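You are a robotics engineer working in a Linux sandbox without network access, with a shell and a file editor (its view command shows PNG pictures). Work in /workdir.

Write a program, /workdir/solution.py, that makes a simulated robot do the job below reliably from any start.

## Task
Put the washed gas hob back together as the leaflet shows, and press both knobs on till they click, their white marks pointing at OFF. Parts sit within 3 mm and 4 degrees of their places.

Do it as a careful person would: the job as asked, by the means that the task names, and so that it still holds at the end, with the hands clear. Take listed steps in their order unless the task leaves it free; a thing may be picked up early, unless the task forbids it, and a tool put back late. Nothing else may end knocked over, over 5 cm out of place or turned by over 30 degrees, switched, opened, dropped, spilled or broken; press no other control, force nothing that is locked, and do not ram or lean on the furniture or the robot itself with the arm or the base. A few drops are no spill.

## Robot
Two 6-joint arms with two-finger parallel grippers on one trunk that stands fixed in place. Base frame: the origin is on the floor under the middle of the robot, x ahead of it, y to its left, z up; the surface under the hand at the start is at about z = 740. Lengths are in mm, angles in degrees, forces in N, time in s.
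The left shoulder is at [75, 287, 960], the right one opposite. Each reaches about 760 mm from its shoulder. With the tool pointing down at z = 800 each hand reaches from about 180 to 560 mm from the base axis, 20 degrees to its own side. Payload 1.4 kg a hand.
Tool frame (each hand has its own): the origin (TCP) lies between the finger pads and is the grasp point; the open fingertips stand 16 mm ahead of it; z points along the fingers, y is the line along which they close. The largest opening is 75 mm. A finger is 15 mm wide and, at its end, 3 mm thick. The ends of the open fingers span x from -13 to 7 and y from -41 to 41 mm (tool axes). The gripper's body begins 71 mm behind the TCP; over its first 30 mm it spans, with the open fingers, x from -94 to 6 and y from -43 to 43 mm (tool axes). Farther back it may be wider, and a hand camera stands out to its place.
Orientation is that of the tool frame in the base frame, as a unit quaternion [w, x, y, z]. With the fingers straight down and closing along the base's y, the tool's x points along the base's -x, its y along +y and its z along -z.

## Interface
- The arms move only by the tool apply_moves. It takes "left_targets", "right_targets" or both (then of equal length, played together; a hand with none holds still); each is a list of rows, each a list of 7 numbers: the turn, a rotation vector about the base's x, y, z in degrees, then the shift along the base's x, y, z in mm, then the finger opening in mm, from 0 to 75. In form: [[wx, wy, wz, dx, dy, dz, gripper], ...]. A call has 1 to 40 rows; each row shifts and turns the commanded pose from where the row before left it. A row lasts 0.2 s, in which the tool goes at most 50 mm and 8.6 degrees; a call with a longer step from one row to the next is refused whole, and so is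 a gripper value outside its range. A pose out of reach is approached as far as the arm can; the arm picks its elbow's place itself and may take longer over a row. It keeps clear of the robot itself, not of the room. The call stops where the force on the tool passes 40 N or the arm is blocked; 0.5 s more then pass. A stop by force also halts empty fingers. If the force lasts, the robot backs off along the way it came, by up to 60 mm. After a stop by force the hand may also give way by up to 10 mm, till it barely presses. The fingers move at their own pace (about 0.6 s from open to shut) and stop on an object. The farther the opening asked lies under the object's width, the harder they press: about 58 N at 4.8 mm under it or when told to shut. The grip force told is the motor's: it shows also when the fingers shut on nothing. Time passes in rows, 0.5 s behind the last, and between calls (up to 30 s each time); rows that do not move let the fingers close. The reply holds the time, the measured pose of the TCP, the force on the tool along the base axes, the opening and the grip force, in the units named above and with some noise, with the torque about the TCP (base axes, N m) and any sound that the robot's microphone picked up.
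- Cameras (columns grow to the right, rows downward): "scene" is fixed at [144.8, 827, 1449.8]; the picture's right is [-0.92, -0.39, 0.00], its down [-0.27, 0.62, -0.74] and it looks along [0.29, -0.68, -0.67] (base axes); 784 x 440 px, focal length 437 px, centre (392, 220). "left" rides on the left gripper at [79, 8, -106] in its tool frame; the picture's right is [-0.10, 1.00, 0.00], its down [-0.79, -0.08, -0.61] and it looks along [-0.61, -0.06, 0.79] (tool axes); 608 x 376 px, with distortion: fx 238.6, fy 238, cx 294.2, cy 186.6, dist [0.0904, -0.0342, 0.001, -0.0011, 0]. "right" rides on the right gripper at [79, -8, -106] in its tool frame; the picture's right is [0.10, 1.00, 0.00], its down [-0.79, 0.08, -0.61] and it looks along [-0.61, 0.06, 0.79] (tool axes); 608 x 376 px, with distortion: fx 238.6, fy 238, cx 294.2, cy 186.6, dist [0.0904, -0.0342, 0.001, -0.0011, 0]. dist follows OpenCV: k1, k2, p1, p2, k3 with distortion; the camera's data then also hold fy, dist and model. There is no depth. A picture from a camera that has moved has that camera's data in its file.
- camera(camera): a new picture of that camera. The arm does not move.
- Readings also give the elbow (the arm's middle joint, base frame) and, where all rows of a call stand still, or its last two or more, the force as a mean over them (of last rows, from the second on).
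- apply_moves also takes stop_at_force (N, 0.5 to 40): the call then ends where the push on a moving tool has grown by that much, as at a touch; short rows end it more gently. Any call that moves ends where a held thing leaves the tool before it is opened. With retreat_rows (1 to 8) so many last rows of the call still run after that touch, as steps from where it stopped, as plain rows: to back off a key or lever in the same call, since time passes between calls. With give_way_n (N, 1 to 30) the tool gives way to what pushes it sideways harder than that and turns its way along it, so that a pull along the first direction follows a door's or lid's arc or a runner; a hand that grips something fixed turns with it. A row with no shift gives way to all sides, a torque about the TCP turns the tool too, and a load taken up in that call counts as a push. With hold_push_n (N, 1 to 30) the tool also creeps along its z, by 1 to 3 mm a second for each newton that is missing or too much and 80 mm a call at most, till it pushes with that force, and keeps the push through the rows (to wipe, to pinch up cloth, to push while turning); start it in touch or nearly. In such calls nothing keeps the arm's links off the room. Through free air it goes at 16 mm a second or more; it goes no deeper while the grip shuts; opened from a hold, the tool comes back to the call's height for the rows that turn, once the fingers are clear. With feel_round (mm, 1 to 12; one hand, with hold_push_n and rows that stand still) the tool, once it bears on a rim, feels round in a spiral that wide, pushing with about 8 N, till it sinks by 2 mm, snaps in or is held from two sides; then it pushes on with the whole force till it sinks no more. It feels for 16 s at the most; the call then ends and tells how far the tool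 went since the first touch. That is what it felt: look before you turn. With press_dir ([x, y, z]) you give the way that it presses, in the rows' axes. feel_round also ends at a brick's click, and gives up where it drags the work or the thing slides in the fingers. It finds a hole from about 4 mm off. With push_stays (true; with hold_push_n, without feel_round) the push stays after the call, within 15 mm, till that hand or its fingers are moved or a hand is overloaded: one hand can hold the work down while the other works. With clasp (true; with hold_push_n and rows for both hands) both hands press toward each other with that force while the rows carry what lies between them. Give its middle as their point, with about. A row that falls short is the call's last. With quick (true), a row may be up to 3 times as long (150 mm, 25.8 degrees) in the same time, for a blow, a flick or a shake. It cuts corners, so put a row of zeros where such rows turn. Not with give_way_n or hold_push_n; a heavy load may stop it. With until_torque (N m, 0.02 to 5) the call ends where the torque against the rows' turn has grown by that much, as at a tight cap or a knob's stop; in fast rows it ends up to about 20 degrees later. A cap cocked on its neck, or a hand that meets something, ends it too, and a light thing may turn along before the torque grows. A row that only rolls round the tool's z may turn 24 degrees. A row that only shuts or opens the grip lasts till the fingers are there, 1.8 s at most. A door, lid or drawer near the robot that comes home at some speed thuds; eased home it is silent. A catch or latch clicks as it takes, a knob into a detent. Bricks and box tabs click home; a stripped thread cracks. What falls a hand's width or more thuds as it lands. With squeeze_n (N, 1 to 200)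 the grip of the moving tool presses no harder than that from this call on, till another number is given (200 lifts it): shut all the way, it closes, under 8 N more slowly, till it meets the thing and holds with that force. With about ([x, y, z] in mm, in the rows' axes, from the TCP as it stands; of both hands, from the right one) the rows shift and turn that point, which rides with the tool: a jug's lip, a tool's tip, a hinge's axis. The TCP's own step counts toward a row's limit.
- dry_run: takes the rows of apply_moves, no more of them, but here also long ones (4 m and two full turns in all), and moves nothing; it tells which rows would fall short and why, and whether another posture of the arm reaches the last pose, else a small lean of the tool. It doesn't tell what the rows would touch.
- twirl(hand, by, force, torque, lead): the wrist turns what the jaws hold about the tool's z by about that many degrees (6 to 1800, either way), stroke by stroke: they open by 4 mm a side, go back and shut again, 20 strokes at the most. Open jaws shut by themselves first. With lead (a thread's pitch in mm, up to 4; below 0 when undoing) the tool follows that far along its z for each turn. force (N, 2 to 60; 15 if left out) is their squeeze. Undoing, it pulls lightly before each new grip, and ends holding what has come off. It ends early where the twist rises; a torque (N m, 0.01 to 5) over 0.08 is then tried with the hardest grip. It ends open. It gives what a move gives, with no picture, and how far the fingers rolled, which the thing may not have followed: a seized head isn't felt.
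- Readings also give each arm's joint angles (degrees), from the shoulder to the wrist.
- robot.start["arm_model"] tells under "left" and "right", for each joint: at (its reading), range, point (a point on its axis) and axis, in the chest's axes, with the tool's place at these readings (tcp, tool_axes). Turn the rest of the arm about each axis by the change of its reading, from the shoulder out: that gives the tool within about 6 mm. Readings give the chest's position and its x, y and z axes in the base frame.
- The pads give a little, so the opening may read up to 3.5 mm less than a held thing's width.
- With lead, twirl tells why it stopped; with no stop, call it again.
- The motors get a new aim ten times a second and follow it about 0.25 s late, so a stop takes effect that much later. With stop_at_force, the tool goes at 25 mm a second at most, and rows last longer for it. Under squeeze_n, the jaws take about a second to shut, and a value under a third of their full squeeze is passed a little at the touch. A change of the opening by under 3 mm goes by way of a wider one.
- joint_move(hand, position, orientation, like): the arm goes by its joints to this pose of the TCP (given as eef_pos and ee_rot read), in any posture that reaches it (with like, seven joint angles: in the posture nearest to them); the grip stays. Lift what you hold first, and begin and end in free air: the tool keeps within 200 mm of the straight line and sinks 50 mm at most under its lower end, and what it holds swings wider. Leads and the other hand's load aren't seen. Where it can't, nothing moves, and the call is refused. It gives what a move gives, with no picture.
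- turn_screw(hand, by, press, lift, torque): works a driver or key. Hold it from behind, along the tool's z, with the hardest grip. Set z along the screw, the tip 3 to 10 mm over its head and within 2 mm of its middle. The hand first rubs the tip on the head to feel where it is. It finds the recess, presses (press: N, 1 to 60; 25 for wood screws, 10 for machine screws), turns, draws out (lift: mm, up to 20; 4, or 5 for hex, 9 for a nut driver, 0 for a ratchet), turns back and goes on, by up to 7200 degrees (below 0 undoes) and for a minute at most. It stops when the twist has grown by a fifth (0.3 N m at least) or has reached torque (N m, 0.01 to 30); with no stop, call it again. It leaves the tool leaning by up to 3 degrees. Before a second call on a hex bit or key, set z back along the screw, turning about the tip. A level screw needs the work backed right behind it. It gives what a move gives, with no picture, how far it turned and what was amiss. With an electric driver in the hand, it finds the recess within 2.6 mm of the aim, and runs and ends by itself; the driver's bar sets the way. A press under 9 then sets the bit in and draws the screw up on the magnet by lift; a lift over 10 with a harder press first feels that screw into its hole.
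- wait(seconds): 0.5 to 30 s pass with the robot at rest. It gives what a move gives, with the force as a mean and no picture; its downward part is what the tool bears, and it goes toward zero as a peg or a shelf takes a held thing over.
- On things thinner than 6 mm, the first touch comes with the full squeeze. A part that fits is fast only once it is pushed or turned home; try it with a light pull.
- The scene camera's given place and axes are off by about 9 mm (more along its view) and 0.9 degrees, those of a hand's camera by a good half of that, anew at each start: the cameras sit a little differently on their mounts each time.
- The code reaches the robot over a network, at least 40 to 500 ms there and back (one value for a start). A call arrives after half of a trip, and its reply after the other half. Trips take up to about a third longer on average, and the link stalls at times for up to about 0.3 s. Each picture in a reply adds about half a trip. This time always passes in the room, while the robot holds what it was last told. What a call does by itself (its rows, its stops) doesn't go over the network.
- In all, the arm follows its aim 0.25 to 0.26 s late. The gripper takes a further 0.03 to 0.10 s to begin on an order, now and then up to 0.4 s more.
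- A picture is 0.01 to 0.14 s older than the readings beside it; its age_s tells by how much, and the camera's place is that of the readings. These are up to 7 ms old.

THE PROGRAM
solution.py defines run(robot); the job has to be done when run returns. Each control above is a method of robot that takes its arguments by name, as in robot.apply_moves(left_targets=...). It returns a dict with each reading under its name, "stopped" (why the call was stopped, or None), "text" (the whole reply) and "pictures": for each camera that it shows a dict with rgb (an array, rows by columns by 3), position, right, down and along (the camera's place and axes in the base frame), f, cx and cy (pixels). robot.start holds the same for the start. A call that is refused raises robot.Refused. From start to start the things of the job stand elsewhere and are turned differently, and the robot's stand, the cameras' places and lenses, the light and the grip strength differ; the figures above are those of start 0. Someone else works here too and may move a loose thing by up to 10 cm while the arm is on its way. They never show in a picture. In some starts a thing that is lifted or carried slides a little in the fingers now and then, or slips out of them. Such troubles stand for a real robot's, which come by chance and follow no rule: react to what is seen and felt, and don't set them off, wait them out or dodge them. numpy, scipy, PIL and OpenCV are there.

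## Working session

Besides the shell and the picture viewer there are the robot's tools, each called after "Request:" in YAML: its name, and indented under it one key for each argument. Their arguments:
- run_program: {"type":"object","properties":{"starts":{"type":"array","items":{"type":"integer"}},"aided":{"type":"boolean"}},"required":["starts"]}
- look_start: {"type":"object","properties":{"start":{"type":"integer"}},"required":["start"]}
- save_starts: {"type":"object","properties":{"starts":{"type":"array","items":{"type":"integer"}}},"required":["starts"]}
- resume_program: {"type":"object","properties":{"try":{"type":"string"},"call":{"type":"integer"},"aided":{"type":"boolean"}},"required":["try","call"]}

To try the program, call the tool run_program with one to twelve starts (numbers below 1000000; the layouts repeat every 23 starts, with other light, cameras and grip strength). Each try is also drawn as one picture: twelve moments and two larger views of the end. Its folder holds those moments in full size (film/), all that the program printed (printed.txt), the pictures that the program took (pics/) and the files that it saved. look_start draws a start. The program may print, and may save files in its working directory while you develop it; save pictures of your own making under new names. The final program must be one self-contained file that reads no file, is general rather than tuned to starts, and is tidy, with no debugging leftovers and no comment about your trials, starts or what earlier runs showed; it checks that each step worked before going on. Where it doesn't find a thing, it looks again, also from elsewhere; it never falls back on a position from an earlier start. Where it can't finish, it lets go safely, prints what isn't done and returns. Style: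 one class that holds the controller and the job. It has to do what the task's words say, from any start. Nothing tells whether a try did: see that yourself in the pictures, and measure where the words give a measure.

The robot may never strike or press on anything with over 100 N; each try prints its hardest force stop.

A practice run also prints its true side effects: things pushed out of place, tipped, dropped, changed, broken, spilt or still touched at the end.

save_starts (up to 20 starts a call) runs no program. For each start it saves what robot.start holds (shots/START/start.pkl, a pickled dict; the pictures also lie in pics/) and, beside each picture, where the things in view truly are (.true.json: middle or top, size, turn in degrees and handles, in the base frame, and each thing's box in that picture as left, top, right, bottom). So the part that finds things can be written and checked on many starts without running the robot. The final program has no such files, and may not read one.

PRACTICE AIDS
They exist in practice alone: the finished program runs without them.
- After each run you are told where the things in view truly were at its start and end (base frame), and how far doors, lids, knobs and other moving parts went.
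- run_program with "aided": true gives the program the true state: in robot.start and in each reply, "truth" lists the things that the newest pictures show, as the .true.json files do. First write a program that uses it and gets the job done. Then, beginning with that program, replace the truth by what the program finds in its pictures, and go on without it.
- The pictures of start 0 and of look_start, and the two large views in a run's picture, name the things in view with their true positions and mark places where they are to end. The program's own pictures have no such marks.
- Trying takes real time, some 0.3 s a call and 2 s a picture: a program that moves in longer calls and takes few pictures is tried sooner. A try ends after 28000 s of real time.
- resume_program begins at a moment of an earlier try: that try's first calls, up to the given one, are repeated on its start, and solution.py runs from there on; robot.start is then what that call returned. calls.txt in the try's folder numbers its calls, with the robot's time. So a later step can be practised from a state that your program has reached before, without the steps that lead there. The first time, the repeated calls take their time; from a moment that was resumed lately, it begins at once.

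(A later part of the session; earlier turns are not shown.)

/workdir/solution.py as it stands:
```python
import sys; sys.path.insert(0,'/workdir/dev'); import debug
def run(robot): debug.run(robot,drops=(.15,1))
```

```bash
cd /workdir && cp dev/solution_v5.py solution.py && ls dev && wc -l dev/*.py
```

```text
__pycache__
arm.py
arm_v5.py
build.py
debug.py
ed.py
fitfinger.py
fitfinger2.py
fithob.py
fithob2.py
fitknob.py
geo.py
geo_v5.py
good.pkl
hobP.pkl
job.py
job_before12.py
job_pre_tidy.py
job_v5.py
kin.py
kincal.py
kincal2.py
lg
models.py
models_v5.py
mont.py
off.py
parts.py
partsP.pkl
plans.py
sm
solution_v1.py
solution_v2.py
solution_v3.py
solution_v4.py
solution_v5.py
survtest.py
usedev.sh
util.py
   138 dev/arm.py
   138 dev/arm_v5.py
    12 dev/build.py
   158 dev/debug.py
     7 dev/ed.py
    36 dev/fitfinger.py
    11 dev/fitfinger2.py
    56 dev/fithob.py
    11 dev/fithob2.py
    32 dev/fitknob.py
   368 dev/geo.py
   368 dev/geo_v5.py
  1004 dev/job.py
   757 dev/job_before12.py
   886 dev/job_pre_tidy.py
   921 dev/job_v5.py
    30 dev/kin.py
    49 dev/kincal.py
    36 dev/kincal2.py
   134 dev/models.py
   114 dev/models_v5.py
    16 dev/mont.py
    24 dev/off.py
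    40 dev/parts.py
    36 dev/plans.py
  1277 dev/solution_v1.py
  1321 dev/solution_v2.py
  1366 dev/solution_v3.py
  1533 dev/solution_v4.py
  1550 dev/solution_v5.py
    21 dev/survtest.py
    53 dev/util.py
 12503 total
```

```bash
cd /workdir && cat dev/job.py
```

```text
from arm import *
from models import *
# ---------------------------------------------------------------- the controller and the job

BEARINGS = np.arange(0, 360, 10)
TILTS = np.array([-26, -19, -12, -5, 3, 11, 20, 27, 34, 40, 45, 50, 55, 60])
FREE_SIGHT = unit(np.array([0, -.36, 1]))       # a line of sight that the fingers leave free
LYING_FLAT, LYING_ANYHOW = spread((5, 5, 1.5), (.7, .7, 8)), spread((5, 5, 3), (6, 6, 8))
SLID_ON_TABLE = spread((15, 15, 1), (.3, .3, 8))
STILL = np.radians([.04, .06, .08, .08, .1, .25])       # joint steps too small to bother with
RUN_UP = np.radians(.9)         # a joint sticks and jumps over shorter ways than this
MOST_BIAS = np.radians([.6, 1.2, 1.5, 1.8, 1, 1])
SHOULDER = np.eye(6)[1]
RELAY_COST = 4.0
HOB_END = 159           # how far from its middle a hand takes hold of the hob
KNOB_REACH = 595        # from a shoulder, for a hand that has to come down behind the pan supports
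MOUNT_GUESSES = [(x, y, z) for x, y in ((0, 0), (6, 0), (-6, 0), (0, 6), (0, -6)) for z in range(-24, 25, 8)]

# What each arm looks at first: a point (outward, away, up from the hob's middle), distance, swing and tilt.
SURVEY = [(20, 0, 0, 270, -25, 25), (70, -20, 0, 230, 25, 35), (40, -40, 0, 260, 0, 10),
          (110, -200, -50, 310, 0, 5), (340, -180, -50, 310, 0, 5), (330, 50, -50, 310, -15, 15)]


def clearest(finds):
    return max(finds, key=lambda found: found.quality)


class HobAssembly:
    """Puts the hob together. A step that goes wrong raises RuntimeError, and its part is tried anew."""

    def __init__(self, robot):
        self.robot = robot
        self.arms = [self.new_arm("left", 1), self.new_arm("right", -1)]
        self.hob = None         # the hob's pose; all other poses are measured against it
        self.front = None       # the same, turned so that its y points away from the robot
        self.home = None        # that pose as it was at first
        self.hob_moved = False  # whether the hob's pose is only guessed, since a hand has moved it
        self.wall = -BODY_SIDE - 10     # the wall on the right is no nearer than the robot's plate and the parts allow
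        self.parts = []
        self.spots = []         # places on the table where a part has lain
        self.lost_at = None     # where a part was last known to be before it went missing
        self.tried = []         # grasps already tried on the part in work
        self.clicked = False    # whether the last thing heard of a knob was that it took hold

    def new_arm(self, name, side):
        arm = SimpleNamespace(name=name, side=side, shoulder=np.array([60.0, 300 * side, 960]), opening=75, load=None,
                              calibration=EXPECTED.copy(), doubt=np.diag(DOUBT ** 2), sightings=0, finger_sightings=0,
                              play=np.zeros(6), bias=np.radians([0, -.14, 0, -.07, 0, 0]), parked=False, astray=False)
        arm.q = self.joints_in(self.robot.start, arm)
        arm.command = forward(0, arm.q)
        arm.width = self.robot.start[name + "_gripper_width"]
        arm.last_look = forward(arm.shoulder, arm.q)
        arm.mount = inv(arm.last_look) @ camera_pose(self.robot.start["pictures"][name])
        return arm

    # ------------------------------------------------------------ moving

    @staticmethod
    def joints_in(reply, arm):
        """The arm's joint angles in a reply, sharpened by the finer reading of the tool's position."""
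        a = reply[arm.name + "_joint angles"]
        q = np.radians([-arm.side * a[0], a[1], a[3], a[4], arm.side * (a[5] - 90), arm.side * a[6]])
        miss = apply(inv(forward(arm.shoulder, q)), reply[arm.name + "_eef_pos"])
        return q + np.linalg.pinv(jacobian(lambda angles: forward(0, angles), q)[:3], .1) @ miss

    @staticmethod
    def note_joints(arm, q):
        arm.play, arm.q = np.clip(arm.play + (q - arm.q) / PLAY_WIDTH, -1, 1), q

    def tool(self, arm):
        return true_tool(arm, arm.q, arm.calibration)

    def send(self, arm, aims):
        """Leads the arm's command through these joint angles, a row each, in steps as the robot will round them."""
        rows = []
        for aim in aims:
            goal = forward(0, aim)
            turn, shift = np.degrees(rotvec(goal[:3, :3] @ arm.command[:3, :3].T)), (goal - arm.command)[:3, 3]
            pieces = int(max(np.linalg.norm(turn) / 8, np.linalg.norm(shift) / 45)) + 1
            turn, shift = (turn / pieces).round(2), (shift / pieces).round(1)
            axes = rot(np.radians(pieces * turn)) @ arm.command[:3, :3]
            arm.command = pose(arm.command[:3, 3] + pieces * shift, axes)
            rows += [[*turn.tolist(), *shift.tolist(), float(arm.opening)]] * pieces
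        for first in range(0, len(rows), 40):
            trouble = self.heed(arm, self.robot.apply_moves(**{arm.name + "_targets": rows[first:first + 40]}))
            if trouble:
                raise RuntimeError(f"the {arm.name} arm was stopped: {trouble}")
            if arm.load is not None and not self.is_gripped(arm, arm.load):
                raise RuntimeError(f"the {arm.load.kind.name} has slipped out of the fingers")

    def heed(self, arm, reply):
        """Takes the readings from a move's reply, and tells why the move fell short, if it did."""
        self.listen(reply)
        self.note_joints(arm, self.joints_in(reply, arm))
        arm.posture, arm.width = reply[arm.name + "_joint angles"], reply[arm.name + "_gripper_width"]
        arm.parked = False
        trouble = reply["stopped"] or next((key for key in reply if "hand out of reach" in key), None)
        if trouble:
            arm.command, arm.astray = forward(0, arm.q), True
        return trouble

    def rebase(self, arm):
        """After a stop the arm's command is only roughly known; this commands its present pose outright."""
        arm.command, arm.astray = forward(0, arm.q), False
        turn = np.roll(Rotation.from_matrix(arm.command[:3, :3]).as_quat(), 1)
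        self.heed(arm, self.robot.joint_move(hand=arm.name, position=(arm.shoulder + arm.command[:3, 3]).tolist(),
                                             orientation=turn.tolist(), like=list(map(float, arm.posture))))

    def listen(self, reply):
        sounds = str(reply.get("heard"))
        if "snap" in sounds or "pop" in sounds:
            self.clicked = sounds.rfind("snap") > sounds.rfind("pop")
        return reply

    def relax(self, arm, push=0.0):
        """Eases the aims to where the joints are, so that the hand presses down with no more than so many newtons."""
        self.send(arm, np.linspace(inverse(0, arm.command), arm.q + arm.bias + push * yielding(arm.q, PAD), 8))

    def set_fingers(self, arm, opening):
        arm.opening = opening
        self.heed(arm, self.robot.apply_moves(**{arm.name + "_targets": [[0, 0, 0, 0, 0, 0, float(opening)]] * 2}))

    @staticmethod
    def bearing(arm, q):
        """The aim that holds the joints at these angles, with the load that the hand bears."""
        return q + arm.bias - (0 if arm.load is None else arm.load.kind.weight * yielding(q, arm.grip[:3, 3]))

    def drive(self, arm, waypoints, pace=24, free=True):
        """Moves by the joints through the waypoints, each aimed ahead by its friction, its play and its bias.

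        In free air, what a joint misses at the end corrects its bias.
        """
        if arm.astray:
            self.rebase(arm)
        aims = []
        for goal in waypoints:
            sense = np.sign(goal - arm.q) * (np.abs(goal - arm.q) > STILL)
            step = np.abs(sense) * (goal - arm.q - arm.calibration[PLAY] * (sense - arm.play))
            way = [forward(0, arm.q + share * step) for share in np.linspace(0, 1, 7)]
            count = int(6 * max(max(np.linalg.norm(d[:3]) / pace, np.linalg.norm(d[3:]) / np.radians(pace / 5.5))
                                for d in map(offset, way, way[1:]))) + 1 + 2 * sense.any()
            first, last = (self.bearing(arm, q) + sense * friction_lag(q) for q in (arm.q, arm.q + step))
            aims += [first + (last - first) * (1 - np.cos(np.pi * k / count)) / 2 for k in range(1, count + 1)]
            self.note_joints(arm, arm.q + step)
        end = arm.q
        self.send(arm, aims + aims[-1:])
        if free and np.linalg.norm((forward(0, end) - forward(0, arm.q))[:3, 3]) > 28:
            self.relax(arm)
            raise RuntimeError(f"the {arm.name} hand is held up on its way")
        if free:
            arm.bias = np.clip(arm.bias + .4 * (end - arm.q) * (np.abs(step) > RUN_UP / 2), -MOST_BIAS, MOST_BIAS)

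    def trim(self, arm, frame, shift, turn=None):
        """Shifts a frame on the tool a little sideways, and turns it, by the wrist, which is finer than the arm."""
        rates, step = rates_of(arm, frame), np.zeros(6)
        if turn is None:
            step[3:5] = np.linalg.solve(rates[:2, 3:5], shift)
        else:
            step[3:] = np.linalg.solve(rates[[0, 1, 5], 3:], [*shift, np.radians(turn)])
        step *= np.abs(step) > STILL
        run_up = np.sign(step) * np.maximum(np.abs(step), RUN_UP)
        self.drive(arm, [arm.q + step - run_up, arm.q + step], pace=8)

    def rise(self, arm, height):
        self.drive(arm, [self.reachable(arm, lifted(self.tool(arm), height))], pace=8)

    def reachable(self, arm, tool):
        """Joint angles for this pose, or for one drawn back toward the shoulder as far as the arm needs."""
        back = unit((arm.shoulder - tool[:3, 3]) * [1, 1, 0])
        for distance in range(0, 400, 4):
            q = joints_for(arm, pose(back * distance) @ tool)
            if q[2] > JOINT_LOW[2] + np.radians(6):
                break
        return np.clip(q, JOINT_LOW + np.radians(3), JOINT_HIGH - np.radians(3))

    def travel(self, arm, goal):
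        """Goes up, across and down to a pose, no higher than needed to keep clear of everything."""
        for other in self.arms:
            if other is not arm and not other.parked and self.hob is not None:
                self.park(other)
        self.cross(arm, goal)

    def cross(self, arm, goal):
        start, ways = self.tool(arm), []
        for height in np.arange(min(start[2, 3], goal[2, 3]), max(start[2, 3], goal[2, 3], 1000) + 1, 12):
            a, b = (self.reachable(arm, lifted(p, max(height - p[2, 3], 0))) for p in (start, goal))
            tools = [true_tool(arm, a + share * (b - a), arm.calibration) for share in np.linspace(0, 1, 25)]
            gaps = self.clearance(arm, tools, max(arm.width, arm.opening), walls=False)
            ways.append(((np.maximum(28 - gaps, 0) ** 2).sum(), a, b))
            if gaps.min() > 28:
                break
        _, a, b = min(ways, key=lambda way: way[0])
        self.drive(arm, [a, b, self.reachable(arm, goal)], pace=24 if arm.load is None else 18)

    def park(self, arm):
        middle = 0 if self.hob is None else self.hob[1, 3] / 2
        self.cross(arm, pose((220, max(middle + 380 * arm.side, self.wall + 110), 1020), facing(20 * arm.side, 15)))
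        arm.parked = True

    def clearance(self, arm, tools, opening, gripped=None, walls=True):
        """For each pose of the tool, the gap between the hand with its load and all else but the part to be gripped."""
        tools, balls = np.array(tools), hand_balls(arm, opening)
        if self.hob is None:
            return np.full(len(tools), np.inf)
        if arm.load is not None:
            points = apply(arm.grip, arm.load.kind.model.points[::5])
            balls = np.vstack([balls, np.c_[points, np.zeros(len(points))]])
        q = np.array([joints_for(arm, tool) for tool in tools])
        balls = np.tile(np.vstack([balls, np.zeros(4)]), (len(q), 1, 1))
        balls[:, -1] = [wrist_ball(angles) for angles in q]
        p, own = (np.einsum("nij,nkj->nki", t[:, :3, :3], balls[..., :3]) + t[:, None, :3, 3]
                  for t in (tools, np.array([forward(arm.shoulder, angles) for angles in q])))
        x, y, z = np.moveaxis(apply(inv(self.front), p), -1, 0)
        if gripped is not None:
            z[:, :12] += 14     # fingertips are meant to come close to what the part lies on
        things = [apply(self.hob, HOB.points[HOB.points[:, 2] > 8])]
        things += [apply(part.place, part.kind.model.points) for part in self.parts
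                   if part is not gripped and part is not arm.load]
        hob = np.linalg.norm(np.maximum([np.abs(x) - HOB_HALF[0], np.abs(y) - HOB_HALF[1], z], 0), axis=0)
        body = np.linalg.norm(np.maximum([own[..., 0] - BODY_FRONT, own[..., 2] - BODY_TOP], 0), axis=0)
        leaflet = np.maximum(.87 * (HOB_HALF[1] - y) + .5 * (z + PLATE_HEIGHT), np.abs(x) - 270)
        gaps = [z + PLATE_HEIGHT, hob, body, leaflet, cKDTree(np.vstack(things)).query(p, distance_upper_bound=80)[0]]
        gaps += [p[..., 1] - self.wall, 660 - np.abs(x)] * walls
        return (np.min(gaps, axis=0) - balls[..., 3]).min(1)

    def strain(self, arm, tools, point, opening, gripped=None):
        """What speaks against each pose: joints near their limits, things near the hand, the point out of sight."""
        q = np.array([joints_for(arm, lifted(tool, 15)) for tool in tools])
        room, gap = room_in_joints(q), np.zeros(len(q))
        if (room > 8).any():
            gap[room > 8] = self.clearance(arm, np.array(tools)[room > 8], opening, gripped)
        x, _, z, _ = (np.array(tools) @ arm.mount[:, 3] + [0, 0, 30, 0]).T
        sight = x + (point[0] - 30 - x) * np.maximum(z - BODY_TOP, 0) / np.maximum(z - point[2], 1)
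        cost = (np.maximum([(30 - room) / 12, (16 - gap) / 6, (BODY_FRONT + 10 - sight) / 6], 0) ** 2).sum(0)
        cost += 20 * (gap < 1) + ((q[:, [0, 4, 5]] / [1.5, .8, 1.5]) ** 2).sum(1)
        return np.where((room > 8) & (gap > -3), cost, np.inf)

    # ------------------------------------------------------------ seeing

    def look(self, arm):
        """Takes a picture with the hand's camera and calibrates the arm on what it shows of the hob."""
        picture = self.listen(self.robot.camera(camera=arm.name))["pictures"][arm.name]
        view, tool = develop(picture), camera_pose(picture) @ inv(arm.mount)
        view.arm, view.q = arm, inverse(arm.shoulder, tool)
        moved = offset(arm.last_look, tool)
        fade = np.ones(len(DOUBT))
        fade[LOCAL] = .85 * np.exp(-np.linalg.norm(moved[:3]) / 80 - np.linalg.norm(moved[3:]) / .3)
        arm.calibration, arm.last_look = arm.calibration * fade, tool
        arm.doubt = arm.doubt * np.outer(fade, fade) + np.diag(DOUBT ** 2 * (1 - fade ** 2))
        self.place_camera(view)
        if arm.finger_sightings < 5 and arm.width > 70:
            self.calibrate_on_fingers(view)
        if self.hob_moved:
            self.track_hob(view)
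        else:
            self.calibrate_on_hob(view)
        return view

    @staticmethod
    def camera_at(view, x):
        return true_tool(view.arm, view.q, x) @ nudged(view.arm.mount, x[MOUNT])

    def place_camera(self, view):
        arm = view.arm
< truncated lines 265-709 >
...arm), 10)
            miss = (self.tool(arm) - grasp())[:3, 3]
            if abs(miss[2]) > 1.3 + .3 * step or np.hypot(*miss[:2]) > 4:
                ahead = np.clip(ahead - .4 * miss * (step > 1), -8, 8)
                self.drive(arm, [self.reachable(arm, pose(ahead) @ grasp(height)) for height in (12, 0)], pace=8)
            elif np.hypot(*miss[:2]) > 2 + .3 * step:
                self.trim(arm, pose(PAD), -miss[:2])
            else:
                break
        else:
            raise RuntimeError(f"the {arm.name} hand does not come to rest at the {kind.name}")
        self.set_fingers(arm, 0)
        if not self.is_gripped(arm, part):
            self.forget(part)
            raise RuntimeError(f"the fingers closed to {arm.width} mm on the {kind.name}")
        arm.load, arm.grip = part, inv(self.tool(arm)) @ part.place
        arm.grip[1, 3] = (inv(grasp()) @ part.place)[1, 3]
        arm.first_grip, arm.best_quality = arm.grip, .9
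        if part.flat:
            self.spots.append((kind.radius, part.place))
        for height in [5] * (kind.weight > 3) + [25]:       # a heavy part's weight is taken up first
            self.rise(arm, height)
        self.track_load(self.look(arm))

    def holding(self, arm, target, height):
        """The joint angles that put the held part so high over its target."""
        return self.reachable(arm, lifted(target, height) @ inv(arm.grip))

    def height_over(self, arm, target):
        return (self.tool(arm) @ arm.grip - target)[2, 3]

    def line_up(self, arm, mouth):
        """Poises the held part a little over this pose, so that the shoulder alone will lower it there."""
        kind = arm.load.kind
        for step in range(8):
            self.track_load(self.look(arm))
            held, sinking = self.tool(arm) @ arm.grip, rates_of(arm, arm.grip)[:3, 1]
            height = self.height_over(arm, mouth)
            miss = (held - mouth)[:2, 3] - sinking[:2] * height / sinking[2]
            turn = wrap(yaw_of(mouth) - yaw_of(held)) if kind.period else None
            error = np.hypot(*miss) + abs(np.radians(turn or 0)) * kind.radius
            if error > 4 or not 3 < height < 13 or lean_of(held) > 3.5:
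                poised = self.holding(arm, mouth, 0) + SHOULDER * 8 / sinking[2]
                self.drive(arm, [self.holding(arm, mouth, 20)] * int(height < 16) + [poised], pace=8)
            elif error > .7 + .1 * step:
                self.trim(arm, arm.grip, -miss, turn)
            else:
                break

    def lower(self, arm, target, mouth=None):
        """Lowers the held part, by the shoulder alone till it is in its seat's mouth, then straight till it rests."""
        height, entered = self.height_over(arm, target), arm.q
        if mouth is not None:
            height, entered = mouth - 3, arm.q + SHOULDER * (mouth - 3 - height) / rates_of(arm, arm.grip)[2, 1]
        for _ in range(4):
            way = self.holding(arm, target, max(height - 12, -6)) - self.holding(arm, target, height)
            self.drive(arm, [entered, entered + way], pace=4, free=False)
            before, height, entered = height, self.height_over(arm, target), arm.q
            if height < 1 or before - height < 2:
                break

    def press_home(self, arm):
        """Presses the held knob straight down, harder and harder, until it clicks."""
        rest, give = arm.q + arm.bias, yielding(arm.q, arm.grip[:3, 3])
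        for force in range(7, 26, 3):
            if not self.clicked:
                self.send(arm, [rest + give * (force - less) for less in (2, 1, 0, 0, 0)])
        return self.clicked

    def lay_down(self, arm, spot):
        """Lays the held part on a flat spot."""
        self.travel(arm, lifted(spot, 25) @ inv(arm.grip))
        self.track_load(self.look(arm))
        self.drive(arm, [self.holding(arm, spot, 8)], pace=8)
        self.lower(arm, spot)
        self.track_load(self.look(arm))
        arm.load.flat = True
        self.release(arm)

    def insert(self, arm, seat):
        """Puts the held part into its seat. Where it lands on the rim, the next try makes up for the miss."""
        kind = arm.load.kind
        mouth = lifted(seat, kind.engage)
        self.travel(arm, lifted(mouth, 25) @ inv(arm.grip))
        for _ in range(5):
            self.line_up(arm, mouth)
            self.lower(arm, seat, kind.engage)
            self.track_load(self.look(arm))
            miss = (self.tool(arm) @ arm.grip - seat)[:3, 3]
            if (miss[2] < 3 or self.clicked) and (kind.model is not KNOB or self.press_home(arm)):
                arm.load.flat = False
                return self.release(arm)
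            mouth[:2, 3] -= miss[:2] * min(.6, 1 / np.hypot(*miss[:2]))
            self.drive(arm, [self.holding(arm, mouth, 20)], pace=8)
        raise RuntimeError(f"the {kind.name} does not go down into its place")

    def release(self, arm):
        part = arm.load
        self.relax(arm, 3 * self.clicked)       # a knob that has clicked must not be tugged at
        part.place, arm.load = self.tool(arm) @ arm.grip, None
        self.set_fingers(arm, min(part.kind.width + 14, 75))
        self.rise(arm, part.kind.height - part.kind.tip + 25)

    def measure_in_seat(self, view, part, seat):
        """Measures a part at its seat. Gives the quality of the find, and whether it puts the part amiss.

        The seat holds a part sideways, so one that is amiss rides high on it, lies well off it or is turned.
        """
        kind, others, place = part.kind, self.scenery(view, but=part), inv(view.camera) @ seat
        snug = self.examine(view, kind, place, others, spread(.7, 1), (3, 2, 2), known=True)
        starts = [inv(view.camera) @ part.place] + [place @ pose(yaw=turn) for turn in (-10, 10) * (kind.period == 360)]
        loose = clearest(self.examine(view, kind, place, others, LYING_ANYHOW, (8, 5, 3, 2, 2), start, known=True)
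                         for start in starts)
        found = loose if loose.quality > max(snug.quality + .12, .45) else snug
        miss = offset(place, found.place)
        amiss = miss[2] > 2.2 or np.linalg.norm(miss[:3]) > 6 or abs(np.degrees(miss[5])) > 3.3
        part.place = view.camera @ (found if amiss else snug).place
        return found.quality, amiss

    def is_seated(self, arm, part, seat):
        """Whether the part that went down into its seat still looks right; in doubt, a second view decides."""
        quality, amiss = self.measure_in_seat(self.look(arm), part, seat)
        if amiss or quality < .45:
            view = self.look_at(arm, seat[:3, 3], 220)
            amiss = self.measure_in_seat(view, part, seat)[1] if view else amiss
        return not amiss

    def recover(self, arm):
        """After a mishap: lays down what the hand still holds, and takes the open hand up."""
        part = arm.load
        if part is not None and self.is_gripped(arm, part):
            spots = [place for radius, place in self.spots if radius >= part.kind.radius]
            try:
                self.rise(arm, 30)
                self.lay_down(arm, part.place if part.flat else spots[-1])
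            finally:
                if arm.load is not None:
                    self.release(arm)
        elif not arm.parked:
            if part is not None:
                part.place, arm.load = self.tool(arm) @ arm.grip, None
                self.forget(part)
            self.set_fingers(arm, max(arm.opening, min(arm.width + 14, 75)))
            self.rise(arm, 40)

    # ------------------------------------------------------------ a hob whose spindles are out of reach

    def draw_near(self):
        """Tells whether the spindles are in reach. If not, lays a part aside or, with all clear, pulls the hob."""
        spindles = [apply(self.home @ inv(self.front) @ self.hob, (*at, 0)) for at in SPINDLES]
        way = max(min(np.hypot(*(at - arm.shoulder)[:2]) for arm in self.arms) for at in spindles) - KNOB_REACH
        if way < 15:
            return True
        goal = self.home @ pose((0, -way - 15, 0))

        def in_the_way(place):
            x, y = apply(inv(goal), place[:3, 3])[:2]
            return abs(x) < HOB_HALF[0] + 60 and -y < HOB_HALF[1] + 120

        self.spots = [(radius, place) for radius, place in self.spots if not in_the_way(place)]
        for kind, index in STEPS[-4:]:
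            part = self.part_for(kind, index)
            if in_the_way(part.place):
                self.lay_aside(part, self.hob @ kind.seats[index])
                return False
        return self.walk_hob(goal, -1)

    def lay_aside(self, part, seat):
        """Takes a part to the free spot that is nearest to its seat; a wide spot has room for two."""
        spots = [pose(place[:3, 3] + shift * (radius > 50) * self.front[:3, 1], yaw=yaw_of(part.place))
                 for radius, place in self.spots for shift in (-35, 35)]
        spots = [spot for spot in spots if self.is_free(part.kind, spot, share=1.5)]
        if not spots:
            raise RuntimeError(f"there is no room to lay the {part.kind.name} aside")
        self.relay(part, self.plan(part, min(spots, key=lambda spot: np.linalg.norm((spot - seat)[:3, 3]))))

    def walk_hob(self, goal, sense):
        """Tells whether the hob has come to this pose. If not, pulls (sense -1) or pushes (1) the end that lags."""
        def lag(arm):
            return sense * (apply(inv(self.front) @ goal, (-HOB_END * arm.side, 0, 0)))[1]

        for arm in self.arms:
            if self.hob_moved:
                self.look_at(arm, self.hob[:3, 3], 300, 0, 20)
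        if self.hob_moved:
            raise RuntimeError("the hob is not where it was moved to")
        arm = max(self.arms, key=lag)
        if lag(arm) < 18:
            return True
        if sense < 0:
            socket = min(apply(self.hob, np.c_[SOCKETS, np.zeros(8)]), key=lambda at: np.linalg.norm(at - arm.shoulder))
            touch = grasp_pose(SimpleNamespace(tip=-1), pose(socket), yaw_of(self.front) + 90, 55, (2, 0, 0))
            off, arm.opening = np.array([0, 0, 15]), 36
        else:       # with the hand on its side, nothing but the fingertips meets the hob
            touch = self.front @ pose((-HOB_END * arm.side, -HOB_HALF[1] - 7, -27), facing(90, 55))
            touch = touch @ pose((0, 0, -FINGERTIP), yaw=90 * arm.side)
            off, arm.opening = -15 * self.front[:3, 1], 3
        self.travel(arm, pose(2 * off) @ touch)
        for share in (1, 0):
            self.look(arm)
            self.drive(arm, [self.reachable(arm, pose(share * off) @ touch)], pace=8)
        if sense < 0:
            self.set_fingers(arm, 0)
            if not 12 < arm.width < 21:
                raise RuntimeError(f"the fingers closed to {arm.width} mm on the hob's socket")
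        self.shove(arm, sense, min(lag(arm), 75))
        self.set_fingers(arm, 36 if sense < 0 else 3)
        self.drive(arm, [self.reachable(arm, pose(2.5 * off) @ self.tool(arm))], pace=8)
        self.look_at(arm, self.hob[:3, 3], 300, 0, 20)
        return False

    def shove(self, arm, sense, way):
        """Slides one end of the hob with the hand that touches it, leaning on harder until it yields."""
        start, heading, force, moved = self.tool(arm), sense * self.front[:3, 1], 4, np.zeros(3)
        pivot, effort = self.front @ pose((HOB_HALF[0] * arm.side, 0, 0)), heading + [0, 0, .5 if sense < 0 else -.05]
        self.hob_moved = True
        while moved @ heading < way - 3 and abs(moved[2]) < 17 and force < 21:      # pushing fingertips creep upward
            q = self.reachable(arm, pose(moved * [1, 1, 0] + 8 * heading) @ start)
            self.send(arm, np.linspace(inverse(0, arm.command), q + arm.bias + force * yielding(q, PAD, effort), 5))
            step = (self.tool(arm) - start)[:3, 3] - moved
            moved, force = moved + step, force + 2 * (step @ heading < 4)
            turn = np.degrees(step @ self.front[:3, 1] / (HOB_HALF[0] + HOB_END))
            self.move_hob(pivot @ pose(yaw=-arm.side * turn) @ inv(pivot))
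        self.relax(arm)

    # ------------------------------------------------------------ the job

    def part_for(self, kind, index):
        """The loose part that is meant for this seat."""
        if self.missing(kind):
            self.search(kind)
        side = kind.seats[index][0, 3]
        return max((part for part in self.parts if part.kind is kind and part.seat is None),
                   key=lambda part: (not part.flat, side * apply(inv(self.hob), part.place[:3, 3])[0]))

    def relay(self, part, plan):
        self.pick(part, plan)
        self.lay_down(plan.arm, plan.target)
        self.tried = []
        if lean_of(plan.target) > 1:
            self.forget(part)       # it falls over as it is let go
        else:
            self.track(self.look(plan.arm), part)

    def advance(self, kind, index):
        """Carries a part one leg toward its seat, and tells whether it is then seated."""
        part, seat, self.clicked = self.part_for(kind, index), self.hob @ kind.seats[index], False
        plan = self.plan(part, seat) if lean_of(part.place) < 52 else self.plan_righting(part)
        if plan.site is seat:
            self.pick(part, plan)
            self.insert(plan.arm, plan.target)
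            if self.is_seated(plan.arm, part, plan.target) and (kind.model is not KNOB or self.clicked):
                part.seat = index
        else:
            self.relay(part, plan)
        return part.seat is not None

    def persist(self, step, *arguments):
        """Repeats a step until it tells that it is done, clearing up after each mishap."""
        self.tried, troubled = [], False
        for _ in range(14):
            try:
                for arm in self.arms * troubled:
                    self.recover(arm)
                troubled = False
                if step(*arguments):
                    return True
            except (RuntimeError, self.robot.Refused) as trouble:
                print(f"Trying again: {trouble}")
                troubled = True
        return False

    def install(self, kind, index):
        if kind.model is SUPPORT and index == 0:
            self.persist(self.draw_near)
        return self.persist(self.advance, kind, index)

    def run(self):
        steps = list(STEPS)
        try:
            self.survey()
            while steps and self.install(*steps[0]):
                steps.pop(0)
            for arm in self.arms:
                self.recover(arm)
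            if not self.persist(self.walk_hob, self.home, 1):
                print("The hob could not be pushed back to its place.")
            for arm in self.arms:
                self.park(arm)
        except (RuntimeError, self.robot.Refused) as trouble:
            print(f"Giving up: {trouble}")
        print("Not in place: " + ", ".join(kind.name for kind, _ in steps) if steps else "The hob is put together.")


def run(robot):
    HobAssembly(robot).run()
```

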